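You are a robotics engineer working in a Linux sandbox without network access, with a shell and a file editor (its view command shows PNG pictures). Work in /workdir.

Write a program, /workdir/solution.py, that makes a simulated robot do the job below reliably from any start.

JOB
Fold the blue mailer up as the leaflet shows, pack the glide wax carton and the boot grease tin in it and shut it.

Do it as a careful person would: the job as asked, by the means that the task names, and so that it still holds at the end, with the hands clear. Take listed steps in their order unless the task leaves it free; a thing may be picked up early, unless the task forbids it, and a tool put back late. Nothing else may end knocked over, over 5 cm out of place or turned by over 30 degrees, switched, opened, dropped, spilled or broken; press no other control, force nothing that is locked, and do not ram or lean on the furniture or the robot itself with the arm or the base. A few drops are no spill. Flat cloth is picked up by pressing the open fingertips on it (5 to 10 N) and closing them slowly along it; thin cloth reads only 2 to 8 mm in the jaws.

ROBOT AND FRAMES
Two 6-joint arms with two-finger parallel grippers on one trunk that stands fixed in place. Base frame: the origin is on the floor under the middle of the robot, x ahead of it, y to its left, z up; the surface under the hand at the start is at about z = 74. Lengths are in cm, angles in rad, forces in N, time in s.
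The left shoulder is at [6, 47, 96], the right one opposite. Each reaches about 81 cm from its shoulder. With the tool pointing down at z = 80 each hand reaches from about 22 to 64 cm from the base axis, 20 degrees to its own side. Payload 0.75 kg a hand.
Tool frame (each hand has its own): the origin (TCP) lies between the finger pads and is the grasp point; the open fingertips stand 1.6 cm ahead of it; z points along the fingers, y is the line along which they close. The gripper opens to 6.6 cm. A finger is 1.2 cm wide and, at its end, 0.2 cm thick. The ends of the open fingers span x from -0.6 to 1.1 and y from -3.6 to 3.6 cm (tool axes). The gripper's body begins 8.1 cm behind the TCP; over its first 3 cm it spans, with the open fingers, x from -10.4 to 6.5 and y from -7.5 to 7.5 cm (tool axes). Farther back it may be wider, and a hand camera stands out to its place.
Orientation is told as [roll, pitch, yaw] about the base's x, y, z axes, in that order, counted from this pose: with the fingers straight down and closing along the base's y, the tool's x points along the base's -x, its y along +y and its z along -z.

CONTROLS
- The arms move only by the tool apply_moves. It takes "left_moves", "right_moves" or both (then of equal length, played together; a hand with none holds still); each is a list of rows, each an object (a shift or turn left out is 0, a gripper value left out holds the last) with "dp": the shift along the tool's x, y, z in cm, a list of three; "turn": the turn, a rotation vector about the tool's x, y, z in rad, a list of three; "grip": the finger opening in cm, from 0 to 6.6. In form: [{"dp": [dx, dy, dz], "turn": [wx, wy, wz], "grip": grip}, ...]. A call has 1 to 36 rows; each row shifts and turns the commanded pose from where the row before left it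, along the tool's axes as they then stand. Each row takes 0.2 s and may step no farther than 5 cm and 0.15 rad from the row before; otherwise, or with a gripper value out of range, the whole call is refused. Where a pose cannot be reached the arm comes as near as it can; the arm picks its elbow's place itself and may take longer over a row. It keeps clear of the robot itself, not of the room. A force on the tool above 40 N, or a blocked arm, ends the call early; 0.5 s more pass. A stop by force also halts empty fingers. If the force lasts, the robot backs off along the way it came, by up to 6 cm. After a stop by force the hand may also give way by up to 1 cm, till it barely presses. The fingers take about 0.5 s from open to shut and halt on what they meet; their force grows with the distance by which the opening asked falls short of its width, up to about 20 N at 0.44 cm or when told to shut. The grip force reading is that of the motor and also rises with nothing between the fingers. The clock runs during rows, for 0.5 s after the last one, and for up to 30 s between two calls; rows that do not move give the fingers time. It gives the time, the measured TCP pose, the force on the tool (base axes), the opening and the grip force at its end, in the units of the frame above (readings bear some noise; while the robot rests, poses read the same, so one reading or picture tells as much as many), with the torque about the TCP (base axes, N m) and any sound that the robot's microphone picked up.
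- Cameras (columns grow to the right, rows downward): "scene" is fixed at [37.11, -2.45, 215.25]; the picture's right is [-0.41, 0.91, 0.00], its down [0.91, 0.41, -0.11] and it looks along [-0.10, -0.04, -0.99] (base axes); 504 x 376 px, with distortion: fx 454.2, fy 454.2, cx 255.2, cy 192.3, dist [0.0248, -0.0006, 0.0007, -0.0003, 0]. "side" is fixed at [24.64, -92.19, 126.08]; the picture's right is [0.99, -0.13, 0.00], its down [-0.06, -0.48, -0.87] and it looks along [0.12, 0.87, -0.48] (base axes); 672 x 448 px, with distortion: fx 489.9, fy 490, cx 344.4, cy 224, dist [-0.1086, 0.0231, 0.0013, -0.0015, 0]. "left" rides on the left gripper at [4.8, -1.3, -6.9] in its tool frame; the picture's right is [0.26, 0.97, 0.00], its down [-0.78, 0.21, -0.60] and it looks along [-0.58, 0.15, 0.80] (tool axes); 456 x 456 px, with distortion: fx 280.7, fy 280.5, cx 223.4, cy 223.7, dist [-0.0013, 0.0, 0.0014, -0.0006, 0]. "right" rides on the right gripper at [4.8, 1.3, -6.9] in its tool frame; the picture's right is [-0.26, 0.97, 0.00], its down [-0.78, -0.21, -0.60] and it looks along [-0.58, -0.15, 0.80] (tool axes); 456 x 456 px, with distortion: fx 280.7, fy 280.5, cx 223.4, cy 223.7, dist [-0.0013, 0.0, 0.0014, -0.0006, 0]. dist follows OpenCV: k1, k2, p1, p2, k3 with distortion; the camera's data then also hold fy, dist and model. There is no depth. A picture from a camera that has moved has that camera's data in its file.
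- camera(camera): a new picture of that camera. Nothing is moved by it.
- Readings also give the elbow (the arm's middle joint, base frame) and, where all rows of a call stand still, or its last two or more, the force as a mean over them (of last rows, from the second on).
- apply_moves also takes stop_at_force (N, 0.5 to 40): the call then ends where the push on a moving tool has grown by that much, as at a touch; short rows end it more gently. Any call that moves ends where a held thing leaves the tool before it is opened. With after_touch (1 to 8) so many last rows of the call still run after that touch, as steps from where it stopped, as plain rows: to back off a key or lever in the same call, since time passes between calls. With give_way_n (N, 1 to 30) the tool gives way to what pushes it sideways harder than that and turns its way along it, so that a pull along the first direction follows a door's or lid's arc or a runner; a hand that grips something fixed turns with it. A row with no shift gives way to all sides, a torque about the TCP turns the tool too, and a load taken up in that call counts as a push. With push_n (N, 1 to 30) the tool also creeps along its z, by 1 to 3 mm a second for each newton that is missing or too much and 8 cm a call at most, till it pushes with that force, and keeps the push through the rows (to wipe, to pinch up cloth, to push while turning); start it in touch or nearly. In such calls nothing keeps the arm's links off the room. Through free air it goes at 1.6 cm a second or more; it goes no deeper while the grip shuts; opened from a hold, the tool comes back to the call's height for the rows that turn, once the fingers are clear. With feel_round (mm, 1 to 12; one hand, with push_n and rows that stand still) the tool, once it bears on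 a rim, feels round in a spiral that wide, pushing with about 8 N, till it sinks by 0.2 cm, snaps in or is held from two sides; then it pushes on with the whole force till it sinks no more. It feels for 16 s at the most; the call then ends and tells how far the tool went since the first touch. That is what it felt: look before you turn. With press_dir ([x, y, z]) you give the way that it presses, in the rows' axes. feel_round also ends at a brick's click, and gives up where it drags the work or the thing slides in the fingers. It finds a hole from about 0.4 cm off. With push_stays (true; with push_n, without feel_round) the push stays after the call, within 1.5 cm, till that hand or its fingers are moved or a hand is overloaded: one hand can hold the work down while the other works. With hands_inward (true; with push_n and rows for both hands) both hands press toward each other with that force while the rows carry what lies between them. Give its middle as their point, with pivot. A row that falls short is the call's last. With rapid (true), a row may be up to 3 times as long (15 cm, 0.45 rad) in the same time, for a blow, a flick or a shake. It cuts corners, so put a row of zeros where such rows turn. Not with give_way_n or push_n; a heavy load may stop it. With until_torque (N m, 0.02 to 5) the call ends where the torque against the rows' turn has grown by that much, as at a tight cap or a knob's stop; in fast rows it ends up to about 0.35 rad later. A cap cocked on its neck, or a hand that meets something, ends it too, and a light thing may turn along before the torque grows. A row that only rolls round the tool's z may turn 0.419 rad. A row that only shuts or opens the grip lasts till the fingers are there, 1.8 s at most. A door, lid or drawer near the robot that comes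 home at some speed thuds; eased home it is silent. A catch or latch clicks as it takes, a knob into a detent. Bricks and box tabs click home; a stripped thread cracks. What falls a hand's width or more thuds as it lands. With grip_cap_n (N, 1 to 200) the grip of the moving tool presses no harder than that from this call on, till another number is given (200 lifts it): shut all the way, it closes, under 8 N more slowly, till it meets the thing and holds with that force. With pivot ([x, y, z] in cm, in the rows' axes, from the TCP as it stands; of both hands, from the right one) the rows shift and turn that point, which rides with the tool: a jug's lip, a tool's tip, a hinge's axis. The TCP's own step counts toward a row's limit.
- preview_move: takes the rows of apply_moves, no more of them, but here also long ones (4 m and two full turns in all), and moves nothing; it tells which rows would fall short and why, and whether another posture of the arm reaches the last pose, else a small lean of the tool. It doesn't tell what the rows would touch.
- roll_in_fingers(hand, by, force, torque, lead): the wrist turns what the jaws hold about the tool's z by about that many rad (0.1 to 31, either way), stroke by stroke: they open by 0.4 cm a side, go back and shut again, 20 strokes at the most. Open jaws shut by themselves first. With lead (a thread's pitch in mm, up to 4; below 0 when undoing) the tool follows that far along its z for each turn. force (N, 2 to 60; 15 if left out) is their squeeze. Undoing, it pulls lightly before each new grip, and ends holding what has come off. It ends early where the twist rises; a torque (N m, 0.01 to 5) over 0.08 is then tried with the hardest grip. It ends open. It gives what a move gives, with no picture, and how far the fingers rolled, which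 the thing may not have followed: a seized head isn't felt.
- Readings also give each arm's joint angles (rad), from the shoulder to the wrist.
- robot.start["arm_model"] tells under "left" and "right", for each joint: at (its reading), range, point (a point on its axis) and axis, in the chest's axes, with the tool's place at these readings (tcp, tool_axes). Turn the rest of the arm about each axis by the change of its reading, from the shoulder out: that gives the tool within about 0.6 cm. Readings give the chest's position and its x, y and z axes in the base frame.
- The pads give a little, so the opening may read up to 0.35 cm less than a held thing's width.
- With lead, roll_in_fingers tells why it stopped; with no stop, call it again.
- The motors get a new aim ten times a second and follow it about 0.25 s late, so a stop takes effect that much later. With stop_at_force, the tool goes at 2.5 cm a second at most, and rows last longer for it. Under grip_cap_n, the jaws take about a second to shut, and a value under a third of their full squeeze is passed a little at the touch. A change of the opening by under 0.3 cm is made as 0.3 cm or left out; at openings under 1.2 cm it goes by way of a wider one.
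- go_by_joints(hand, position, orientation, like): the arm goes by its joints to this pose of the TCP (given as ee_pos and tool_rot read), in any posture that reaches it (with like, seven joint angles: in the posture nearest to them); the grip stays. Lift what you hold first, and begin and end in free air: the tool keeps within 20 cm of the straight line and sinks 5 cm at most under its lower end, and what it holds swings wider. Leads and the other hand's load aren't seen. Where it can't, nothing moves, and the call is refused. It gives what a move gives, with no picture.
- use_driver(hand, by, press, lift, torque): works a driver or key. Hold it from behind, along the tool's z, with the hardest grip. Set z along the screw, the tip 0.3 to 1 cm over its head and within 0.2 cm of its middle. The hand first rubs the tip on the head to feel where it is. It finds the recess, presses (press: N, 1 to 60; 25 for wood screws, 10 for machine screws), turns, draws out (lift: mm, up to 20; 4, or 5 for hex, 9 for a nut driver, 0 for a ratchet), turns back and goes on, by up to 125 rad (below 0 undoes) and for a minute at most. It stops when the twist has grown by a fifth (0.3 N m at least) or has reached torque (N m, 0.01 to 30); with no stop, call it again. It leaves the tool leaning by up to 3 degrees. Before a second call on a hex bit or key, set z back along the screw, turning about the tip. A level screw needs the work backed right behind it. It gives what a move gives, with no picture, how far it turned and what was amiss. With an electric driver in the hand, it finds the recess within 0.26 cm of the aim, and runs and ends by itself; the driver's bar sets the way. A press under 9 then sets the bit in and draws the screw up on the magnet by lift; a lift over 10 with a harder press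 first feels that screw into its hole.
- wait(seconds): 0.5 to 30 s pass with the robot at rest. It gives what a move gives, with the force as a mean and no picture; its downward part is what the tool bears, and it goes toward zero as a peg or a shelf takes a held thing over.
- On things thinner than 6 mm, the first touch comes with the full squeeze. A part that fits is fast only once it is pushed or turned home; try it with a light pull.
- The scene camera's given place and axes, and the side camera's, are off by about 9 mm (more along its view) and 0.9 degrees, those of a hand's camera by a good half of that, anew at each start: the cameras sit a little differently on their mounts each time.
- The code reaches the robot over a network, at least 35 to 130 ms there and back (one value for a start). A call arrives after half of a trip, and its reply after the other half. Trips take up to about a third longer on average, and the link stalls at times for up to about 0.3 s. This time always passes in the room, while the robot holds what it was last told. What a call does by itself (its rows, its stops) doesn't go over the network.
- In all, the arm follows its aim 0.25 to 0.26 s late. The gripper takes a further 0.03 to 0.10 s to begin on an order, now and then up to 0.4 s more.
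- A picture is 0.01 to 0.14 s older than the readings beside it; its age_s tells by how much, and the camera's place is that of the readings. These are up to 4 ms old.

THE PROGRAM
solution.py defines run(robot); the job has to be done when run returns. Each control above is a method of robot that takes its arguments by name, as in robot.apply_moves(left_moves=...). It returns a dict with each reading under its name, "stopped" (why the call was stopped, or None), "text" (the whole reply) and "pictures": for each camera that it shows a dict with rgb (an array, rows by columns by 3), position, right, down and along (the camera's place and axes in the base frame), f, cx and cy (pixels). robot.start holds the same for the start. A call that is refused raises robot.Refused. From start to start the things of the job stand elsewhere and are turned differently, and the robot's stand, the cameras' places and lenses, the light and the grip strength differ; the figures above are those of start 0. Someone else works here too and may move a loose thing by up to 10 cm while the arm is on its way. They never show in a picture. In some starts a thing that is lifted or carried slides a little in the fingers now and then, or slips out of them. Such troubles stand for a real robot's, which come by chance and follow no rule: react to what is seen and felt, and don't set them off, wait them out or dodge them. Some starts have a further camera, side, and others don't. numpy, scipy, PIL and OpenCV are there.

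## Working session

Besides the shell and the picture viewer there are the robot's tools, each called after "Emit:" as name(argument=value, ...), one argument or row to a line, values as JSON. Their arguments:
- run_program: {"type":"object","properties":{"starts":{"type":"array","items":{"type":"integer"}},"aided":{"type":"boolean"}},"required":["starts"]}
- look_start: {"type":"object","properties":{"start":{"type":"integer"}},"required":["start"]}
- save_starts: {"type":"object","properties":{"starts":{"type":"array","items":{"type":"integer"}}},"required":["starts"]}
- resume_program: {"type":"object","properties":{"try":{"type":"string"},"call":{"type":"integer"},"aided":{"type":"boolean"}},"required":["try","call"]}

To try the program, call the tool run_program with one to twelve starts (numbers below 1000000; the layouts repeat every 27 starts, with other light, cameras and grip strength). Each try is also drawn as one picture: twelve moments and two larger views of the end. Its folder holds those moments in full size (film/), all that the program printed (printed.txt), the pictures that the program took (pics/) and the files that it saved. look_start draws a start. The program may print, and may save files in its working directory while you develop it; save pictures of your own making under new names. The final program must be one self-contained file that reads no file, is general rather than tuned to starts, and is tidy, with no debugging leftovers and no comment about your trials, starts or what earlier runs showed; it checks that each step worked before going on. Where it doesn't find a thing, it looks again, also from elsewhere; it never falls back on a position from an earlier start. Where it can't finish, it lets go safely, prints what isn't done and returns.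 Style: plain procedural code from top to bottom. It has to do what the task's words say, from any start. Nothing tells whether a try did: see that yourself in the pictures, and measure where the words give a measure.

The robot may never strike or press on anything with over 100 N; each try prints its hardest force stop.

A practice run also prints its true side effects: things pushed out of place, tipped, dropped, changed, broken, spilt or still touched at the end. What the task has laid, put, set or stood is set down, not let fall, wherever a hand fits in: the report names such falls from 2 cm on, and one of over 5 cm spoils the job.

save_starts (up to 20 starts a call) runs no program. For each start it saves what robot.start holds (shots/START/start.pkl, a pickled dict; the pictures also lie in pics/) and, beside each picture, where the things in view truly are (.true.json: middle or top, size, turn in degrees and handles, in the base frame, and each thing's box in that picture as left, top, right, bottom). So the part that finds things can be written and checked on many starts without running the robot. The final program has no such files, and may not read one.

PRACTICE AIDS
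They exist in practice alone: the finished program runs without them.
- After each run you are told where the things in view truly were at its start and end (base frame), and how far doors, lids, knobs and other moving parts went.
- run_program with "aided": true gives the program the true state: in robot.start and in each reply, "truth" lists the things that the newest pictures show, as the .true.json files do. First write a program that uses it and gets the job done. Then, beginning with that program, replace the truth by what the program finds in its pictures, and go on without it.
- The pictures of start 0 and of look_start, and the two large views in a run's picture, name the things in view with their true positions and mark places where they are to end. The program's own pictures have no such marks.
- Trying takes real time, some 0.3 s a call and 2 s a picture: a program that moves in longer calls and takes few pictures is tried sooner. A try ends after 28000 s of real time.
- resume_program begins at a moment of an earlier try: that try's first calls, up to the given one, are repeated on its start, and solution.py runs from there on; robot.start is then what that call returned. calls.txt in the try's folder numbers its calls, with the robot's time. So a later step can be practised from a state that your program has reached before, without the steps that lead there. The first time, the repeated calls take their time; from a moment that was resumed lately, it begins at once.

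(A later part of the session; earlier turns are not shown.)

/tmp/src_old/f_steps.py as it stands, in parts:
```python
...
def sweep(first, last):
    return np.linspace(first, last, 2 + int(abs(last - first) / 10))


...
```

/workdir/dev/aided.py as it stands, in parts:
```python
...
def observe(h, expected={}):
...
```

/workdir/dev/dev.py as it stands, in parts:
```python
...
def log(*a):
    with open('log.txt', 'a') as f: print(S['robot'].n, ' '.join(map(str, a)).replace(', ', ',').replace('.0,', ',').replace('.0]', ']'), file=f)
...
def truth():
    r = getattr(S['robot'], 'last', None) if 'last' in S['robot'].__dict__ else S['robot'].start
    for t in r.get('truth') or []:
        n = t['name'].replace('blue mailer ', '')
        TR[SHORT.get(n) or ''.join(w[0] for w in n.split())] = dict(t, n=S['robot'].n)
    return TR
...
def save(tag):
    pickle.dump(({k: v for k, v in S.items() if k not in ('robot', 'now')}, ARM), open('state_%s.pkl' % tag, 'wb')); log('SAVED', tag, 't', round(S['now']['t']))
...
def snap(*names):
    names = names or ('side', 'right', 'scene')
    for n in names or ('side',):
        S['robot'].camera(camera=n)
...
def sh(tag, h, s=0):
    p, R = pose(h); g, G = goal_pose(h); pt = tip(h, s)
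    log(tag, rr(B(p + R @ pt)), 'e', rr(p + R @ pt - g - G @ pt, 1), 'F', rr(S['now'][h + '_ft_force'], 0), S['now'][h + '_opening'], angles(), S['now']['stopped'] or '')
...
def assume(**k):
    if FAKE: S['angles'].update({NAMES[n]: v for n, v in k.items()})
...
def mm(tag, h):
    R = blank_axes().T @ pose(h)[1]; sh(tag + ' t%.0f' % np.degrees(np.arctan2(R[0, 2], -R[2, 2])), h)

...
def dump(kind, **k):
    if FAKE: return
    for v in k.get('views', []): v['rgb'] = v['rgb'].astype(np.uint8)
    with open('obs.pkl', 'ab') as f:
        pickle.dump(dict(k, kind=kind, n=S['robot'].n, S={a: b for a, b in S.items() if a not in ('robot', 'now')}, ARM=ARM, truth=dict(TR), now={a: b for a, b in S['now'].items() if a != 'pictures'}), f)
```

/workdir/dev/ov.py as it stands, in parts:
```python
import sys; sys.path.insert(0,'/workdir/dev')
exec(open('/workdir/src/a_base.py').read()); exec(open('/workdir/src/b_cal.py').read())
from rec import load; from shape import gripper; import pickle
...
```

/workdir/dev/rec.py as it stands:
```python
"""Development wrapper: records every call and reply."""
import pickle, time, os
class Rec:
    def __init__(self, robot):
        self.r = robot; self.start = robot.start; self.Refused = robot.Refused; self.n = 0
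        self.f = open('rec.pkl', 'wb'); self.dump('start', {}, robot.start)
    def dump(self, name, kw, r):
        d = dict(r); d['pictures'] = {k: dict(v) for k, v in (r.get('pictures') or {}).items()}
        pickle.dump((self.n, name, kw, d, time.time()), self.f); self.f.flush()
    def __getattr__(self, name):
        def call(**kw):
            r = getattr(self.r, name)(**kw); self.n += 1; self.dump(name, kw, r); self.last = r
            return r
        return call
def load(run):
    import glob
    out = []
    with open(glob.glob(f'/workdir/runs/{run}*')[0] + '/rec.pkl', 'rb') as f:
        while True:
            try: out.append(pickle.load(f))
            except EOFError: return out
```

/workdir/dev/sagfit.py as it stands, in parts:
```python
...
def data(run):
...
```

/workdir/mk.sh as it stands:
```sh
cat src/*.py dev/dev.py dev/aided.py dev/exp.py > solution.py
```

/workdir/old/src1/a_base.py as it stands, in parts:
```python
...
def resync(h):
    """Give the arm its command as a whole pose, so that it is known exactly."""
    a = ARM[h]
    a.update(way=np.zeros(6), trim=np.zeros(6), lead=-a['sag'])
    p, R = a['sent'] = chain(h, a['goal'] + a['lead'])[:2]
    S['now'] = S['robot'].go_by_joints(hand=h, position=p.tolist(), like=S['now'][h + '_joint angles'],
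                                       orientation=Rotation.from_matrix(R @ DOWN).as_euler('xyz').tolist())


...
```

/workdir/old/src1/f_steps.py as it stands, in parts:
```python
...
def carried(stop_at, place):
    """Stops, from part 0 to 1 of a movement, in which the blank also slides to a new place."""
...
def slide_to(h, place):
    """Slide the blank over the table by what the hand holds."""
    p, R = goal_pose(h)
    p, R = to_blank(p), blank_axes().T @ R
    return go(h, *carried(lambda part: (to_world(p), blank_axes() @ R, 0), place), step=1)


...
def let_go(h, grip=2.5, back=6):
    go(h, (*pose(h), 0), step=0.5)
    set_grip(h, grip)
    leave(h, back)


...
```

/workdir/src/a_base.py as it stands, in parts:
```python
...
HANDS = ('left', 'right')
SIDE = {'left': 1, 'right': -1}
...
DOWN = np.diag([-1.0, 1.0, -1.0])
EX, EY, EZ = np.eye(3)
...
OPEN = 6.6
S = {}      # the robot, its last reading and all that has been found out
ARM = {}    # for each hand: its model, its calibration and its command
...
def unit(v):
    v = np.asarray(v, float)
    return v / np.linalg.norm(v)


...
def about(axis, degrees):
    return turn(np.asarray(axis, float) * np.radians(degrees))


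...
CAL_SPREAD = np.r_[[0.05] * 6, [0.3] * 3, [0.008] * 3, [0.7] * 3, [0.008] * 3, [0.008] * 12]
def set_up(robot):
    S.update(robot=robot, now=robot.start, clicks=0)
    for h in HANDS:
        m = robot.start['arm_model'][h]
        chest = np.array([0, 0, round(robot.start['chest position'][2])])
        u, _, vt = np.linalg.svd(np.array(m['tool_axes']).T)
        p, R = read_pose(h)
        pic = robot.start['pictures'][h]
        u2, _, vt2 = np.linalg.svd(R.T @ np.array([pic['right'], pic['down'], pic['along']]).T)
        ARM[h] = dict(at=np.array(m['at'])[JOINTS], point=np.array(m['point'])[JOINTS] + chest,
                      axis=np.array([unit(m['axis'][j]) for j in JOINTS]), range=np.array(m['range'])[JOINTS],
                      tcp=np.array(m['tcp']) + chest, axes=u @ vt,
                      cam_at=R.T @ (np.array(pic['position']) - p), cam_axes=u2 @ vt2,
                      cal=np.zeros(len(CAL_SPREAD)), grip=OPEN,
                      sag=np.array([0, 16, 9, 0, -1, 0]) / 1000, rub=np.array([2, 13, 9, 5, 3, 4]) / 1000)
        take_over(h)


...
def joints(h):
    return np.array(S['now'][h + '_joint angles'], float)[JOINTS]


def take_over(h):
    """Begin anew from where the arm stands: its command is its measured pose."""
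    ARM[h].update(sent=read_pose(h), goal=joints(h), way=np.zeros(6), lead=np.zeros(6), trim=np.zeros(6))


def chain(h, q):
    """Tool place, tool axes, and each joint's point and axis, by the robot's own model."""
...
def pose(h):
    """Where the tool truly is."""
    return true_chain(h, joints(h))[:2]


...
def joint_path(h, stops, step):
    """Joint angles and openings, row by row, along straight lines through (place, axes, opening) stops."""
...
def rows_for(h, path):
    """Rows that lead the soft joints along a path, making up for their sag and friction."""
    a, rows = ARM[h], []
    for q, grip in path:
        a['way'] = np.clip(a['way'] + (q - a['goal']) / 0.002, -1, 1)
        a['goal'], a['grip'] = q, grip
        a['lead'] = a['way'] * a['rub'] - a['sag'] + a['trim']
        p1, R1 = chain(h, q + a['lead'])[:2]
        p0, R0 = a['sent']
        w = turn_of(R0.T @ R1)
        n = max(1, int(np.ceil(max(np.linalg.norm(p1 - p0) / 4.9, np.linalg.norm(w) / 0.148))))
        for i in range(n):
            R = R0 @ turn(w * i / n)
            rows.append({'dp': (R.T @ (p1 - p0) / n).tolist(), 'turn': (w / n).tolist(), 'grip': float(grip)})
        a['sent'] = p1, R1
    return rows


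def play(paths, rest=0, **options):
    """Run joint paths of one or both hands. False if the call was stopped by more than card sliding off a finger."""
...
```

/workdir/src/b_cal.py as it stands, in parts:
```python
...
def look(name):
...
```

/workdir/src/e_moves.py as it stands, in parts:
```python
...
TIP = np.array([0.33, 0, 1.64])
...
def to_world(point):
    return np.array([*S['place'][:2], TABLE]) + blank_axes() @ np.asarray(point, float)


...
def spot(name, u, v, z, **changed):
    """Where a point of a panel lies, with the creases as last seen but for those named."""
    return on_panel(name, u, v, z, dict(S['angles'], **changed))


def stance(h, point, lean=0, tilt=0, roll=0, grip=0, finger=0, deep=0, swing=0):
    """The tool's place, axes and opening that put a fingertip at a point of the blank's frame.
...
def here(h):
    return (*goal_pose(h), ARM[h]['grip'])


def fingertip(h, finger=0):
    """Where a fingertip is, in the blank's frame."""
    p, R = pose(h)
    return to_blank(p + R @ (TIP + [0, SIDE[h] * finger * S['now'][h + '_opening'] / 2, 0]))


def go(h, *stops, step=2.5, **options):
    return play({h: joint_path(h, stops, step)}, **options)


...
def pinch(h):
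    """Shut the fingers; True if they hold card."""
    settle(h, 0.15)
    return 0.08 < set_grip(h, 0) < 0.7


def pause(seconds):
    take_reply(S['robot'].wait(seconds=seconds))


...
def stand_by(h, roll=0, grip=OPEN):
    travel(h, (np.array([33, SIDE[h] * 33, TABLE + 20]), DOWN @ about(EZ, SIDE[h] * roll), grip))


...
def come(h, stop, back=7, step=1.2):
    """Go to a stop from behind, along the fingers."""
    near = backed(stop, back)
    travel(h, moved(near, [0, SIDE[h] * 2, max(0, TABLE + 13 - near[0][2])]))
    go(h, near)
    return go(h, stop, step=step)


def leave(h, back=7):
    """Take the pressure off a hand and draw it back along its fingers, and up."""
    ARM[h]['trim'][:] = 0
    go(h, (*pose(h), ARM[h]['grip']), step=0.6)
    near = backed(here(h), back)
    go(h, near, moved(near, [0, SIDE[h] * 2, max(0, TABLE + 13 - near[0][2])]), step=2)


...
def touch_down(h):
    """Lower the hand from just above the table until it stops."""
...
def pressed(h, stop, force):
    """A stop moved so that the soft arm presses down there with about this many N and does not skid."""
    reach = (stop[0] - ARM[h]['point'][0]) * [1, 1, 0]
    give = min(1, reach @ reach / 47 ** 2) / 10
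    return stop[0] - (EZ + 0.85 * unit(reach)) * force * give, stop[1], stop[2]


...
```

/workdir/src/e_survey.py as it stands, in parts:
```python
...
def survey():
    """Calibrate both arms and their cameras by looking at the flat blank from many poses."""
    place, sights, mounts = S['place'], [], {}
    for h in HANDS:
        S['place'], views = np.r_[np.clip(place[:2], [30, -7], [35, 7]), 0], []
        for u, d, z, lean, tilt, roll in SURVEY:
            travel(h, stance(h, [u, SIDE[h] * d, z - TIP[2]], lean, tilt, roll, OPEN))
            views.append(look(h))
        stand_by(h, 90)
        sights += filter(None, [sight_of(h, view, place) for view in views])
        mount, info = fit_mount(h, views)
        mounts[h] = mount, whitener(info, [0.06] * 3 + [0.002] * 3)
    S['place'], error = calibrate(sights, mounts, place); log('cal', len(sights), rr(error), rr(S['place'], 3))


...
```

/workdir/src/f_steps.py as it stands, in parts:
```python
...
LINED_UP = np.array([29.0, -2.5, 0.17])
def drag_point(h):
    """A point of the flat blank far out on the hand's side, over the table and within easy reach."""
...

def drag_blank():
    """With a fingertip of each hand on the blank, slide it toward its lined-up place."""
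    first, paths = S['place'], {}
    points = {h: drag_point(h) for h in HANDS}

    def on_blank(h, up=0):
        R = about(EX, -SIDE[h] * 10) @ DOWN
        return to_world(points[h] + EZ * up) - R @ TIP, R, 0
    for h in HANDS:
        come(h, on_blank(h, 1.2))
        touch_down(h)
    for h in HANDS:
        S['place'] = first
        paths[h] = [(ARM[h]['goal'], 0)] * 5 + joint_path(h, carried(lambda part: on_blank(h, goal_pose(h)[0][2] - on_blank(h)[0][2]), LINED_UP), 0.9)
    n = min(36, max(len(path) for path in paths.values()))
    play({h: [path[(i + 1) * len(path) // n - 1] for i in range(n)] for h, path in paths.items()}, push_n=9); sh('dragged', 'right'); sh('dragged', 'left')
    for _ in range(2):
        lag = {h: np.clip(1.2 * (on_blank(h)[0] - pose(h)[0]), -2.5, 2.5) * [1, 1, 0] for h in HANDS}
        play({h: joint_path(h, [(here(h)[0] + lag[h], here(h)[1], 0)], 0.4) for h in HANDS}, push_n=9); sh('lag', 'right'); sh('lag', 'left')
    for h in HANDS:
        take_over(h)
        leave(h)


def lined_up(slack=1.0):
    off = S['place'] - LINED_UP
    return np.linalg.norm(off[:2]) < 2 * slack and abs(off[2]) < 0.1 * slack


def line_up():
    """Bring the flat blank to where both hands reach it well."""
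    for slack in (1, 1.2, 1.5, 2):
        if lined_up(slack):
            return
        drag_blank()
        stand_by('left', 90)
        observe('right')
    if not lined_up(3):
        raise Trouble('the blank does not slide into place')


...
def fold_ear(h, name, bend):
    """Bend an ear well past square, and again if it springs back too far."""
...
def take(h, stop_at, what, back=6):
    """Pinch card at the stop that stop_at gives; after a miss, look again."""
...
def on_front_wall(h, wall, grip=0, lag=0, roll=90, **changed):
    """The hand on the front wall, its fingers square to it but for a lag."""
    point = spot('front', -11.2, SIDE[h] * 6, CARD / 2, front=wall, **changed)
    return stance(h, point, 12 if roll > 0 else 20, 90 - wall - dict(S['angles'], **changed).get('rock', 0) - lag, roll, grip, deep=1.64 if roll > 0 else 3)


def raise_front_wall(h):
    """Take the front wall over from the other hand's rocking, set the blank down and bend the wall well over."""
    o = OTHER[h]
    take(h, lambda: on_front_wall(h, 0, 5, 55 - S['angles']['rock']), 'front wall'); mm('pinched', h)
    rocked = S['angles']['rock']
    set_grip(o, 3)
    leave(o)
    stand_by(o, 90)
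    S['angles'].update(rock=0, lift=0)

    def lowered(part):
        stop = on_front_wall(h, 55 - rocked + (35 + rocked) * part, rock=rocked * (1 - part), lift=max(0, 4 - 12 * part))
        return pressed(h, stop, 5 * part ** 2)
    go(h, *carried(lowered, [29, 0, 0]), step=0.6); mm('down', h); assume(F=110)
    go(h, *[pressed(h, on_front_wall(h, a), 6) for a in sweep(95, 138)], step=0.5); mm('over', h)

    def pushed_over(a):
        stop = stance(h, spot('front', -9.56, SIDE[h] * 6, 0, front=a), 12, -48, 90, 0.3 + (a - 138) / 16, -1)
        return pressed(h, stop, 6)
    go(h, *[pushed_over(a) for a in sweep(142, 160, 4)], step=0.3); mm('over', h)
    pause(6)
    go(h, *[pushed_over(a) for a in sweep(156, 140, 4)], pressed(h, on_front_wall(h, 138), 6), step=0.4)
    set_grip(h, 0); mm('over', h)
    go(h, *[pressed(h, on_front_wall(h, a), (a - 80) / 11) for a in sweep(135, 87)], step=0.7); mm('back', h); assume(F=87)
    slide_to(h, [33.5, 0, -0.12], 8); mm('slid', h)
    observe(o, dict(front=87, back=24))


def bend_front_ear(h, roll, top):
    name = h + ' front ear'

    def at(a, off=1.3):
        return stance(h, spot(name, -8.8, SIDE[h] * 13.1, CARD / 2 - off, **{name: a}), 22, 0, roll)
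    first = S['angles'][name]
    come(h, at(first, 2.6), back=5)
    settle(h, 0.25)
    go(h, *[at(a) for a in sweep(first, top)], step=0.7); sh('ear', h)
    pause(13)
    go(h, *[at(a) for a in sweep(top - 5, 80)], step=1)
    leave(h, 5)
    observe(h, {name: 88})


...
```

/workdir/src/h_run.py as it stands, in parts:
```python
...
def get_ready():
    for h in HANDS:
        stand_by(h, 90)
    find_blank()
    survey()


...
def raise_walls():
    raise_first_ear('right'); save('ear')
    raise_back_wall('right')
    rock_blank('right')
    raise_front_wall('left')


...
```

```bash
cd /workdir; cat > dev/sag3.py <<'E'
exec(open('/workdir/dev/sagfit.py').read().split("if __name__")[0])
import pickle,os
np.set_printoptions(linewidth=200,suppress=True,precision=2)
F='/tmp/sag3.pkl'
if not os.path.exists(F):
    rows=[]
    for run in ['050_start0','050_start10','050_start18','050_start25','049_start24','050_start15','050_start2']:
        for n,h,qc,qm,hist,Fo,ch in data(run):
            if ch[0][2]<84.5: continue
            w=np.zeros(6)
            for d in np.diff(hist[-60:],axis=0): w=np.clip(w+d/0.012,-1,1)
            p,R,pts,ax=ch
            G=np.array([[ax[j]@np.cross(P-pts[j],-EZ) for P in (pts[2],pts[4],p-11*R[:,2],p-8*R[:,2]+4*R[:,0])] for j in range(6)])
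            rows.append((run+h,qm-qc,w,G,qm,hist[-1]-hist[-2]))
    pickle.dump(rows,open(F,'wb'))
rows=pickle.load(open(F,'rb')); print(len(rows))
E=np.array([r[1] for r in rows])*1000; W=np.array([r[2] for r in rows]); G=np.array([r[3] for r in rows]); K=np.array([r[0] for r in rows])
def fit(A,y):
    w=np.ones(len(y))
    for _ in range(8):
        c=np.linalg.lstsq(A*w[:,None],y*w,rcond=None)[0]; r=y-A@c; w=1/np.sqrt(1+(r/5)**2)
    return c,1.48*np.median(np.abs(r)),r
one=np.ones(len(E))
for j in range(6):
    g=G[:,j,2]
    print('joint',j,'g range',np.percentile(g,[5,50,95]))
    for name,A in dict(const=np.c_[one,-W[:,j]],g=np.c_[one,g,-W[:,j],-W[:,j]*np.abs(g)],full=np.c_[one,G[:,j,[0,2,3]],-W[:,j],-W[:,j]*np.abs(g)]).items():
        c,s,r=fit(A,E[:,j]); print('  ',name,c,'sd %.1f'%s)
        if name=='g': print('      per arm',np.round([np.median(r[K==k]) for k in sorted(set(K))]))
E
python3 dev/sag3.py
```

```text
1113
joint 0 g range [0. 0. 0.]
   const [-0.37  1.97] sd 4.4
   g [-0.37  0.    1.97  0.  ] sd 4.4
      per arm [348.   3.   0.   3.  -1.   2.  -1.  -0.  -2.  -1.   1.  -1.   1.   0.]
   full [-0.37  0.    0.    0.    1.97  0.  ] sd 4.4
joint 1 g range [27.33 36.75 51.22]
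   const [1.89 9.66] sd 6.7
   g [-11.21   0.38  -0.51   0.31] sd 5.5
      per arm [-105.   -1.   -4.    7.   -4.    4.   -4.    3.    2.   -1.   -2.   -2.    4.   -1.]
   full [ 1.61  0.57  0.   -0.15  1.51  0.26] sd 4.9
joint 2 g range [18.81 26.33 29.59]
   const [1.88 7.48] sd 7.0
   g [-14.82   0.66   5.25   0.08] sd 6.3
      per arm [-3. -5.  3. -6.  4. -3.  4. -6. -2. -0.  1.  3. -2. -1.]
   full [-14.66   0.     0.65   0.     5.08   0.09] sd 6.3
joint 3 g range [-4.95 -1.08  2.48]
   const [1.36 2.41] sd 9.3
   g [ 0.55 -0.51  1.51  0.52] sd 9.1
      per arm [-644.   -6.    5.   -7.   -1.   -1.    4.   -7.   -1.    1.    3.    3.   -8.    5.]
   full [ -1.64 540.36  -2.07   0.92   2.6    0.33] sd 8.2
joint 4 g range [-7.45  0.23  2.46]
   const [-0.25  4.05] sd 5.9
   g [-0.65 -0.33  4.27 -0.14] sd 6.0
      per arm [ 0.  1. -1. -1. -2. -1. -4.  4.  1.  1. -1.  2. -1. -2.]
   full [ 0.62  0.08  0.31 -0.33  4.07 -0.11] sd 5.9
joint 5 g range [-0.  0.  0.]
   const [-1.    3.74] sd 9.1
   g [  -1.01  -29.11    4.01 -220.24] sd 9.2
      per arm [-6. -3. -3.  7. -2.  3. -4.  0.  1. -2.  2. -1.  5. -1.]
   full [  -1.69   -0.09  -13.78   -0.33    3.99 -143.8 ] sd 9.4
```

```bash
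cd /workdir; python3 - <<'E'
import re
def sub(f,a,b):
    s=open(f).read(); assert s.count(a)==1,(f,a,s.count(a)); open(f,'w').write(s.replace(a,b))
sub('src/a_base.py',"""                      cal=np.zeros(len(CAL_SPREAD)), grip=OPEN,
                      sag=np.array([0, 16, 9, 0, -1, 0]) / 1000, rub=np.array([2, 13, 9, 5, 3, 4]) / 1000)
""","""                      cal=np.zeros(len(CAL_SPREAD)), sag=np.zeros(6), grip=OPEN)
""")
sub('src/a_base.py',"way=np.zeros(6), lead=np.zeros(6), trim","way=np.zeros(6), trim")
sub('src/a_base.py',"""        a['lead'] = a['way'] * a['rub'] - a['sag'] + a['trim']
        p1, R1 = chain(h, q + a['lead'])[:2]
""","""        p, R = chain(h, q)[:2]
        reach = np.linalg.norm((p - 11 * R[:, 2] - a['point'][0])[:2])
        sag = np.array([0, 0.38 * reach - 11, 2.5, 1, 0, 0]) / 1000 + a['sag']
        rub = np.array([2, 0.3 * reach, 7.5, 3, 4, 4]) / 1000
        p1, R1 = chain(h, q + a['way'] * rub - sag + a['trim'])[:2]
""")
sub('src/e_survey.py',"""            views.append(look(h))
        stand_by(h, 90)
""","""            views.append(look(h))
            errors.append(joints(h) - ARM[h]['goal'])
        ARM[h]['sag'] = np.median(errors, axis=0)
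        stand_by(h, 90)
""")
sub('src/e_survey.py',"S['place'], views = np.r_[np.clip(place[:2], [30, -7], [35, 7]), 0], []","S['place'], views, errors = np.r_[np.clip(place[:2], [30, -7], [35, 7]), 0], [], []")
s=open('src/f_steps.py').read()
a=s.index('def drag_blank'); b=s.index('def lined_up')
s=s[:a]+'''def drag_blank(force):
    """With a fingertip of each hand on the blank, slide it toward its lined-up place; False if a tip stuck."""
    first, paths, ends = S['place'], {}, {}
    points = {h: drag_point(h) for h in HANDS}

    def on_blank(h, up=0):
        R = about(EX, -SIDE[h] * 10) @ DOWN
        return to_world(points[h] + EZ * up) - R @ TIP, R, 0
    for h in HANDS:
        come(h, on_blank(h, 1.2))
        touch_down(h)
        points[h][2] = fingertip(h)[2]
    for h in HANDS:
        S['place'] = LINED_UP
        ends[h] = on_blank(h)[0]
        S['place'] = first
        push = force * (1 - 0.3 * unit(ends[h] - on_blank(h)[0]) @ unit(ends[h] - ARM[h]['point'][0]))
        go(h, pressed(h, on_blank(h), push), step=0.5)
        paths[h] = joint_path(h, carried(lambda part: pressed(h, on_blank(h), push), LINED_UP), 1.0)
    n = max(len(path) for path in paths.values())
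    slid = play({h: [path[i * len(path) // n] for i in range(n)] for h, path in paths.items()}); sh('dragged', 'right'); sh('dragged', 'left')
    for _ in range(2):
        lag = {h: np.clip(ends[h] - pose(h)[0], -1.5, 1.5) * [1, 1, 0] for h in HANDS}
        slid = slid and play({h: joint_path(h, [(here(h)[0] + lag[h], here(h)[1], 0)], 0.5) for h in HANDS}); sh('lag', 'right'); sh('lag', 'left')
    for h in HANDS:
        leave(h)
    return slid


'''+s[b:]
s=s.replace('''    for slack in (1, 1.2, 1.5, 2):
        if lined_up(slack):
            return
        drag_blank()
        stand_by('left', 90)
        observe('right')
    if not lined_up(3):
''','''    force = 8
    for slack in (1, 1.1, 1.2, 1.4, 1.6, 1.8):
        if lined_up(slack):
            return
        force += 3 if drag_blank(force) else -3
        stand_by('left', 90)
        observe('right')
    if not lined_up(2.2):
''')
a=s.index("    go(h, *[pressed(h, on_front_wall(h, a), 6) for a in sweep(95, 138)]"); b=s.index('def bend_front_ear')
s=s[:a]+'''    for force in (15, 20, 25):
        overbend_front_wall(h, force)
        observe(o, dict(front=88, back=24))
        rest = S['angles']['front']
        go(h, on_front_wall(h, rest, 3), step=0.6)
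        if not pinch(h):
            let_go(h, 4)
            take(h, lambda: on_front_wall(h, S['angles']['front'], 4), 'front wall')
        if rest > 86.5:
            break
    go(h, on_front_wall(h, 87), step=0.5); assume(F=87)
    slide_to(h, [33.5, 0, -0.12], 8); mm('slid', h)
    observe(o, dict(front=87))


'''+s[b:]
s=s.replace('''def raise_front_wall(h):''','''def overbend_front_wall(h, force):
    """Bend the held wall as far as the hand can follow, then press it on with one fingertip and let it rise."""
    def on_tip(a, tilt, grip, force):
        return pressed(h, stance(h, spot('front', -10.3, SIDE[h] * 6, 0, front=a), 12, tilt, 90, grip, -1), force)
    go(h, *[pressed(h, on_front_wall(h, a), 6) for a in sweep(95, 134)], step=0.5); mm('over', h)
    go(h, on_tip(134, -42, 1.4, 7), on_tip(134, -35, 2.8, 7), on_tip(136, -10, 3, 8), step=0.5); mm('tip', h)
    go(h, on_tip(142, -10, 3, 11), on_tip(148, -10, 3, force), step=0.3); mm('over', h)
    pause(20); mm('held', h)
    go(h, *[on_tip(a, max(-10, 96 - a), 3, max(0, a - 110) / 4) for a in sweep(142, 82, 6)], step=0.6); mm('rose', h)


def raise_front_wall(h):''')
s=s.replace("deep=1.64 if roll > 0 else 3","deep=1.1 if roll > 0 else 3")
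open('src/f_steps.py','w').write(s)
E
grep -n "lead'\]\|'rub'\|'lead'" src/*.py dev/dev.py dev/aided.py dev/fake.py
cat > dev/exp.py <<'E'
def run(robot):
    set_up(Rec(robot)); truth()
    try:
        get_ready(); observe('right'); line_up(); raise_walls(); save('walls'); fold_ear('right', 'front ear', lambda top: bend_front_ear('right', 0, top))
    except Trouble as e: log('TROUBLE', e); print('TROUBLE', e); snap('side', 'scene')
E
./mk.sh; python3 dev/fake.py start 25 2>&1 | tail -30; cat dev/fake.py | tail -20
```

```text
125 SAVED ear t 0
183 SAVED walls t 0
186   near h:d405/rail=0.4
188   near h:d405/rail=0.6

dry run ok
            if h + '_moves' in kw: s.put(h)
        return s.now
    def go_by_joints(s, hand, **kw): s.put(hand); return s.now
    def wait(s, **kw): return s.now
    def camera(s, camera): return dict(s.now, pictures=s.pics)
if __name__ == '__main__':
    import glob, json
    r = {}
    if sys.argv[1] == 'start':
        r = pickle.load(open('/workdir/shots/%s/start.pkl' % sys.argv[2], 'rb')); T = {}
        for f in glob.glob('/workdir/shots/%s/pics/*.true.json' % sys.argv[2]):
            j = json.load(open(f)); T.update({t['name']: t for t in (j if isinstance(j, list) else j['things'])})
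        r['truth'] = list(T.values()); rec = []
    else: rec = load(sys.argv[1])
    for x in rec:
        if x[0] <= int(sys.argv[2]): r.update({k: v for k, v in x[3].items() if v is not None and not (isinstance(v, (list, dict)) and not v)}, stopped=None)
    d = '/tmp/fake%s' % sys.argv[2]; os.makedirs(d, exist_ok=True); os.chdir(d); open('log.txt', 'w')
    try: G['run'](Fake(r))
    finally: print(''.join(l for l in open('log.txt') if len(sys.argv) > 3 or 'near' in l or 'wrist' in l or 'SAVED' in l or '==' in l or 'TROUBLE' in l))
    print('dry run ok')
```

Emit:
run_program(
  starts=[2,15,25],
  aided=true,
)

```text
start 2: the program ran to its end; ended at 433 s after 232 calls; force stops 0; side effects: coach mailer front is still touched; picture: runs/053_start2/film.png
truly, at the start (base frame, cm): blue mailer middle [34.1, 10.9, 74.1], turned -52.0 degrees; glide wax carton middle [34.7, 43.2, 74.9], turned 89.0 degrees; blue mailer inside top [34.4, 11.2, 74.3], turned -52.0 degrees; boot grease tin middle [52.0, -23.3, 74.9], turned -71.0 degrees; blue mailer left lid wing middle [41.3, 30.0, 74.1], turned to 0.0 degrees (shut 90.0, open 0.0); blue mailer right front ear middle [34.5, -3.5, 74.1], turned to -0.0 degrees (shut 90.0, open 0.0); blue mailer left back ear middle [33.8, 25.3, 74.1], turned to 0.0 degrees (shut 90.0, open 0.0); blue mailer lid middle [47.8, 21.8, 74.1], turned to -0.0 degrees (shut 90.0, open 0.0); blue mailer tuck flap middle [54.3, 26.9, 74.1], turned to -0.0 degrees (shut 90.0, open 0.0); blue mailer right wall top middle [44.0, -1.6, 74.1], turned to 0.0 degrees (shut 90.0, open 0.0); blue mailer right outer wall middle [41.9, 1.1, 74.1], turned to -0.0 degrees (shut 90.0, open 0.0); blue mailer right inner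 wall middle [46.2, -4.3, 74.1], turned to 0.0 degrees (shut 90.0, open 0.0); blue mailer back wall middle [41.0, 16.4, 74.1], turned to -0.0 degrees (shut 90.0, open 0.0); blue mailer front wall middle [27.2, 5.5, 74.1], turned to 0.0 degrees (shut 90.0, open 0.0); blue mailer left outer wall middle [26.3, 20.7, 74.1], turned to -0.0 degrees (shut 90.0, open 0.0); blue mailer left wall top middle [24.2, 23.5, 74.1], turned to 0.0 degrees (shut 90.0, open 0.0)
truly, at the end (base frame, cm): blue mailer middle [36.9, 0.3, 74.2], turned -101.0 degrees; glide wax carton middle [34.7, 43.2, 74.9], turned 89.0 degrees; blue mailer inside top [37.3, 0.3, 74.3], turned -101.0 degrees; boot grease tin middle [52.0, -23.3, 74.9], turned -71.0 degrees; blue mailer front wall middle [30.1, 1.7, 77.0], turned to 66.0 degrees (shut 90.0, open 0.0); blue mailer left front ear middle [32.3, 12.9, 76.9], turned to -1.3 degrees (shut 90.0, open 0.0); blue mailer left outer wall middle [39.2, 12.6, 74.2], turned to 0.0 degrees (shut 90.0, open 0.0); blue mailer left wall top middle [39.9, 16.0, 74.2], turned to 0.1 degrees (shut 90.0, open 0.0); blue mailer left inner wall middle [40.6, 19.4, 74.2], turned to 0.0 degrees (shut 90.0, open 0.0); blue mailer right front ear middle [27.9, -9.6, 76.9], turned to -1.3 degrees (shut 90.0, open 0.0); blue mailer left back ear middle [47.3, 10.0, 75.4], turned to 0.9 degrees (shut 90.0, open 0.0); blue mailer back wall middle [45.3, -1.3, 75.5], turned to 24.5 degrees (shut 90.0, open 0.0); blue mailer right inner wall middle [33.2, -18.7, 74.2], turned to 0.0 degrees (shut 90.0, open 0.0); blue mailer right outer wall middle [34.5, -11.9, 74.2], turned to 0.0 degrees (shut 90.0, open 0.0); blue mailer right back ear middle [42.4, -10.0, 77.7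], turned to 86.4 degrees (shut 90.0, open 0.0); blue mailer right wall top middle [33.8, -15.4, 74.2], turned to -0.0 degrees (shut 90.0, open 0.0)
truly, parts that move: blue mailer left lid wing turns from 90 (shut) to 0 (open) degrees: 0 at the start, 0 to 1.4 on the way, 1.2 at the end; blue mailer right front ear turns from 90 (shut) to 0 (open) degrees: -0 at the start, -1.3 to -0 on the way, -1.3 at the end; blue mailer left back ear turns from 90 (shut) to 0 (open) degrees: 0 at the start, 0 to 1 on the way, 0.9 at the end; blue mailer lid turns from 90 (shut) to 0 (open) degrees: -0 at the start, -0.5 to 3.4 on the way, -0.5 at the end; blue mailer tuck flap turns from 90 (shut) to 0 (open) degrees: -0 at the start, -0 to -0 on the way, 0 at the end; blue mailer right wall top turns from 90 (shut) to 0 (open) degrees: 0 at the start, -0.1 to 0 on the way, -0 at the end; blue mailer right outer wall turns from 90 (shut) to 0 (open) degrees: -0 at the start, -0 to 0.1 on the way, 0 at the end; blue mailer right inner wall turns from 90 (shut) to 0 (open) degrees: 0 at the start, 0 to 0.1 on the way, 0 at the end
TROUBLE the left hand cannot reach [35.9  6.7 78. ]

start 15: the program ran to its end; ended at 470 s after 239 calls; force stops 0; side effects: coach mailer front is still touched; picture: runs/053_start15/film.png
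truly, at the start (base frame, cm): blue mailer middle [23.9, -11.8, 74.1], turned -87.0 degrees; glide wax carton middle [37.9, 14.7, 74.9], turned 82.0 degrees; blue mailer inside top [24.3, -11.8, 74.3], turned -87.0 degrees; boot grease tin middle [36.0, -32.2, 74.9], turned 59.0 degrees; blue mailer left back ear middle [32.0, 0.1, 74.1], turned to 0.0 degrees (shut 90.0, open 0.0); blue mailer right lid wing middle [41.9, -21.5, 74.1], turned to 0.0 degrees (shut 90.0, open 0.0); blue mailer left lid wing middle [40.9, -0.5, 74.1], turned to 0.0 degrees (shut 90.0, open 0.0); blue mailer right back ear middle [33.1, -22.9, 74.1], turned to 0.0 degrees (shut 90.0, open 0.0); blue mailer right inner wall middle [24.8, -31.2, 74.1], turned to 0.0 degrees (shut 90.0, open 0.0); blue mailer left wall top middle [23.1, 4.1, 74.1], turned to 0.0 degrees (shut 90.0, open 0.0); blue mailer left outer wall middle [23.3, 0.6, 74.1], turned to -0.0 degrees (shut 90.0, open 0.0); blue mailer left inner wall middle [23.0, 7.5, 74.1], turned to 0.0 degrees (shut 90.0, open 0.0); blue mailer right wall top middle [24.7, -27.8, 74.1], turned to 0.0 degrees (shut 90.0, open 0.0); blue mailer right outer wall middle [24.5, -24.3, 74.1], turned to -0.0 degrees (shut 90.0, open 0.0); blue mailer back wall middle [32.7, -11.4, 74.1], turned to -0.0 degrees (shut 90.0, open 0.0); blue mailer lid middle [41.3, -11.0, 74.1], turned to -0.0 degrees (shut 90.0, open 0.0)
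truly, at the end (base frame, cm): blue mailer middle [33.9, 0.5, 74.1], turned -95.0 degrees; glide wax carton middle [47.5, 20.3, 74.9], turned 96.0 degrees; blue mailer inside top [34.3, 0.5, 74.3], turned -95.0 degrees; boot grease tin middle [36.0, -32.2, 74.9], turned 59.0 degrees; blue mailer front wall middle [27.9, 1.0, 77.3], turned to 83.8 degrees (shut 90.0, open 0.0); blue mailer left front ear middle [28.8, 12.4, 77.1], turned to -1.0 degrees (shut 90.0, open 0.0); blue mailer left outer wall middle [34.9, 12.9, 74.2], turned to 0.0 degrees (shut 90.0, open 0.0); blue mailer left wall top middle [35.2, 16.4, 74.2], turned to 0.2 degrees (shut 90.0, open 0.0); blue mailer right front ear middle [29.6, -8.4, 77.4], turned to 83.9 degrees (shut 90.0, open 0.0); blue mailer left inner wall middle [35.5, 19.8, 74.2], turned to 0.0 degrees (shut 90.0, open 0.0); blue mailer back wall middle [42.4, -0.2, 75.4], turned to 22.8 degrees (shut 90.0, open 0.0); blue mailer left back ear middle [43.2, 11.2, 75.3], turned to 0.1 degrees (shut 90.0, open 0.0); blue mailer right outer wall middle [32.8, -12.0, 74.2], turned to 0.0 degrees (shut 90.0, open 0.0); blue mailer right back ear middle [40.5, -9.3, 77.6], turned to 84.9 degrees (shut 90.0, open 0.0); blue mailer right inner wall middle [32.2, -18.9, 74.2], turned to 0.1 degrees (shut 90.0, open 0.0); blue mailer right wall top middle [32.5, -15.4, 74.2], turned to -0.1 degrees (shut 90.0, open 0.0)
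truly, parts that move: blue mailer left back ear turns from 90 (shut) to 0 (open) degrees: 0 at the start, 0 to 1.2 on the way, 0.1 at the end; blue mailer right lid wing turns from 90 (shut) to 0 (open) degrees: 0 at the start, 0 to 0 on the way, 0 at the end; blue mailer left lid wing turns from 90 (shut) to 0 (open) degrees: 0 at the start, 0 to 1.4 on the way, 1.2 at the end; blue mailer right back ear turns from 90 (shut) to 0 (open) degrees: 0 at the start, 0 to 152.6 on the way, 84.9 at the end; blue mailer right inner wall turns from 90 (shut) to 0 (open) degrees: 0 at the start, 0 to 0.1 on the way, 0.1 at the end; blue mailer left wall top turns from 90 (shut) to 0 (open) degrees: 0 at the start, 0 to 0.2 on the way, 0.2 at the end; blue mailer left outer wall turns from 90 (shut) to 0 (open) degrees: -0 at the start, -0.3 to 0.8 on the way, 0 at the end; blue mailer left inner wall turns from 90 (shut) to 0 (open) degrees: 0 at the start, 0 to 0 on the way, 0 at the end

start 25: the program ran to its end; ended at 480 s after 236 calls; force stops 0; side effects: coach mailer front is still touched; picture: runs/053_start25/film.png
truly, at the start (base frame, cm): blue mailer middle [22.3, -3.2, 74.1], turned -86.0 degrees; glide wax carton middle [33.2, 25.3, 74.9], turned 154.0 degrees; blue mailer inside top [22.7, -3.2, 74.3], turned -86.0 degrees; boot grease tin middle [31.9, -40.8, 74.9], turned 40.0 degrees; blue mailer left back ear middle [30.1, 8.9, 74.1], turned to 0.0 degrees (shut 90.0, open 0.0); blue mailer left lid wing middle [39.0, 8.5, 74.1], turned to 0.0 degrees (shut 90.0, open 0.0); blue mailer back wall middle [31.1, -2.6, 74.1], turned to -0.0 degrees (shut 90.0, open 0.0); blue mailer lid middle [39.7, -2.0, 74.1], turned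 to -0.0 degrees (shut 90.0, open 0.0); blue mailer left outer wall middle [21.4, 9.3, 74.1], turned to -0.0 degrees (shut 90.0, open 0.0); blue mailer right back ear middle [31.7, -14.1, 74.1], turned to 0.0 degrees (shut 90.0, open 0.0); blue mailer left wall top middle [21.2, 12.7, 74.1], turned to 0.0 degrees (shut 90.0, open 0.0); blue mailer right inner wall middle [23.6, -22.6, 74.1], turned to 0.0 degrees (shut 90.0, open 0.0); blue mailer right wall top middle [23.4, -19.2, 74.1], turned to 0.0 degrees (shut 90.0, open 0.0); blue mailer left inner wall middle [20.9, 16.2, 74.1], turned to 0.0 degrees (shut 90.0, open 0.0); blue mailer tuck flap middle [47.9, -1.4, 74.1], turned to -0.0 degrees (shut 90.0, open 0.0); blue mailer right lid wing middle [40.4, -12.5, 74.1], turned to 0.0 degrees (shut 90.0, open 0.0)
truly, at the end (base frame, cm): blue mailer middle [33.7, 0.2, 74.1], turned -95.0 degrees; glide wax carton middle [33.6, 26.1, 74.9], turned 166.0 degrees; blue mailer inside top [34.1, 0.2, 74.3], turned -95.0 degrees; boot grease tin middle [31.9, -40.8, 74.9], turned 40.0 degrees; blue mailer front wall middle [27.7, 0.7, 77.2], turned to 83.2 degrees (shut 90.0, open 0.0); blue mailer left front ear middle [28.6, 12.1, 77.1], turned to -0.7 degrees (shut 90.0, open 0.0); blue mailer left outer wall middle [34.7, 12.7, 74.2], turned to 0.0 degrees (shut 90.0, open 0.0); blue mailer left wall top middle [35.0, 16.1, 74.2], turned to 0.2 degrees (shut 90.0, open 0.0); blue mailer right front ear middle [29.5, -8.7, 77.4], turned to 84.8 degrees (shut 90.0, open 0.0); blue mailer left inner wall middle [35.3, 19.5, 74.2], turned to 0.0 degrees (shut 90.0, open 0.0); blue mailer back wall middle [42.2, -0.5, 75.5], turned to 24.3 degrees (shut 90.0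, open 0.0); blue mailer left back ear middle [43.0, 11.0, 75.4], turned to 0.7 degrees (shut 90.0, open 0.0); blue mailer right outer wall middle [32.7, -12.3, 74.2], turned to 0.0 degrees (shut 90.0, open 0.0); blue mailer right back ear middle [40.3, -9.5, 77.7], turned to 86.2 degrees (shut 90.0, open 0.0); blue mailer right inner wall middle [32.2, -19.2, 74.2], turned to 0.0 degrees (shut 90.0, open 0.0); blue mailer right wall top middle [32.4, -15.7, 74.2], turned to -0.0 degrees (shut 90.0, open 0.0)
truly, parts that move: blue mailer left back ear turns from 90 (shut) to 0 (open) degrees: 0 at the start, 0 to 0.8 on the way, 0.7 at the end; blue mailer left lid wing turns from 90 (shut) to 0 (open) degrees: 0 at the start, 0 to 1.1 on the way, 1 at the end; blue mailer back wall turns from 90 (shut) to 0 (open) degrees: -0 at the start, -0 to 58.2 on the way, 24.3 at the end; blue mailer lid turns from 90 (shut) to 0 (open) degrees: -0 at the start, -0.5 to 4.3 on the way, -0.5 at the end; blue mailer left outer wall turns from 90 (shut) to 0 (open) degrees: -0 at the start, -0 to 0.8 on the way, 0 at the end; blue mailer right back ear turns from 90 (shut) to 0 (open) degrees: 0 at the start, 0 to 149.6 on the way, 86.2 at the end; blue mailer left wall top turns from 90 (shut) to 0 (open) degrees: 0 at the start, 0 to 0.2 on the way, 0.2 at the end; blue mailer right inner wall turns from 90 (shut) to 0 (open) degrees: 0 at the start, 0 to 0.1 on the way, 0 at the end
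```

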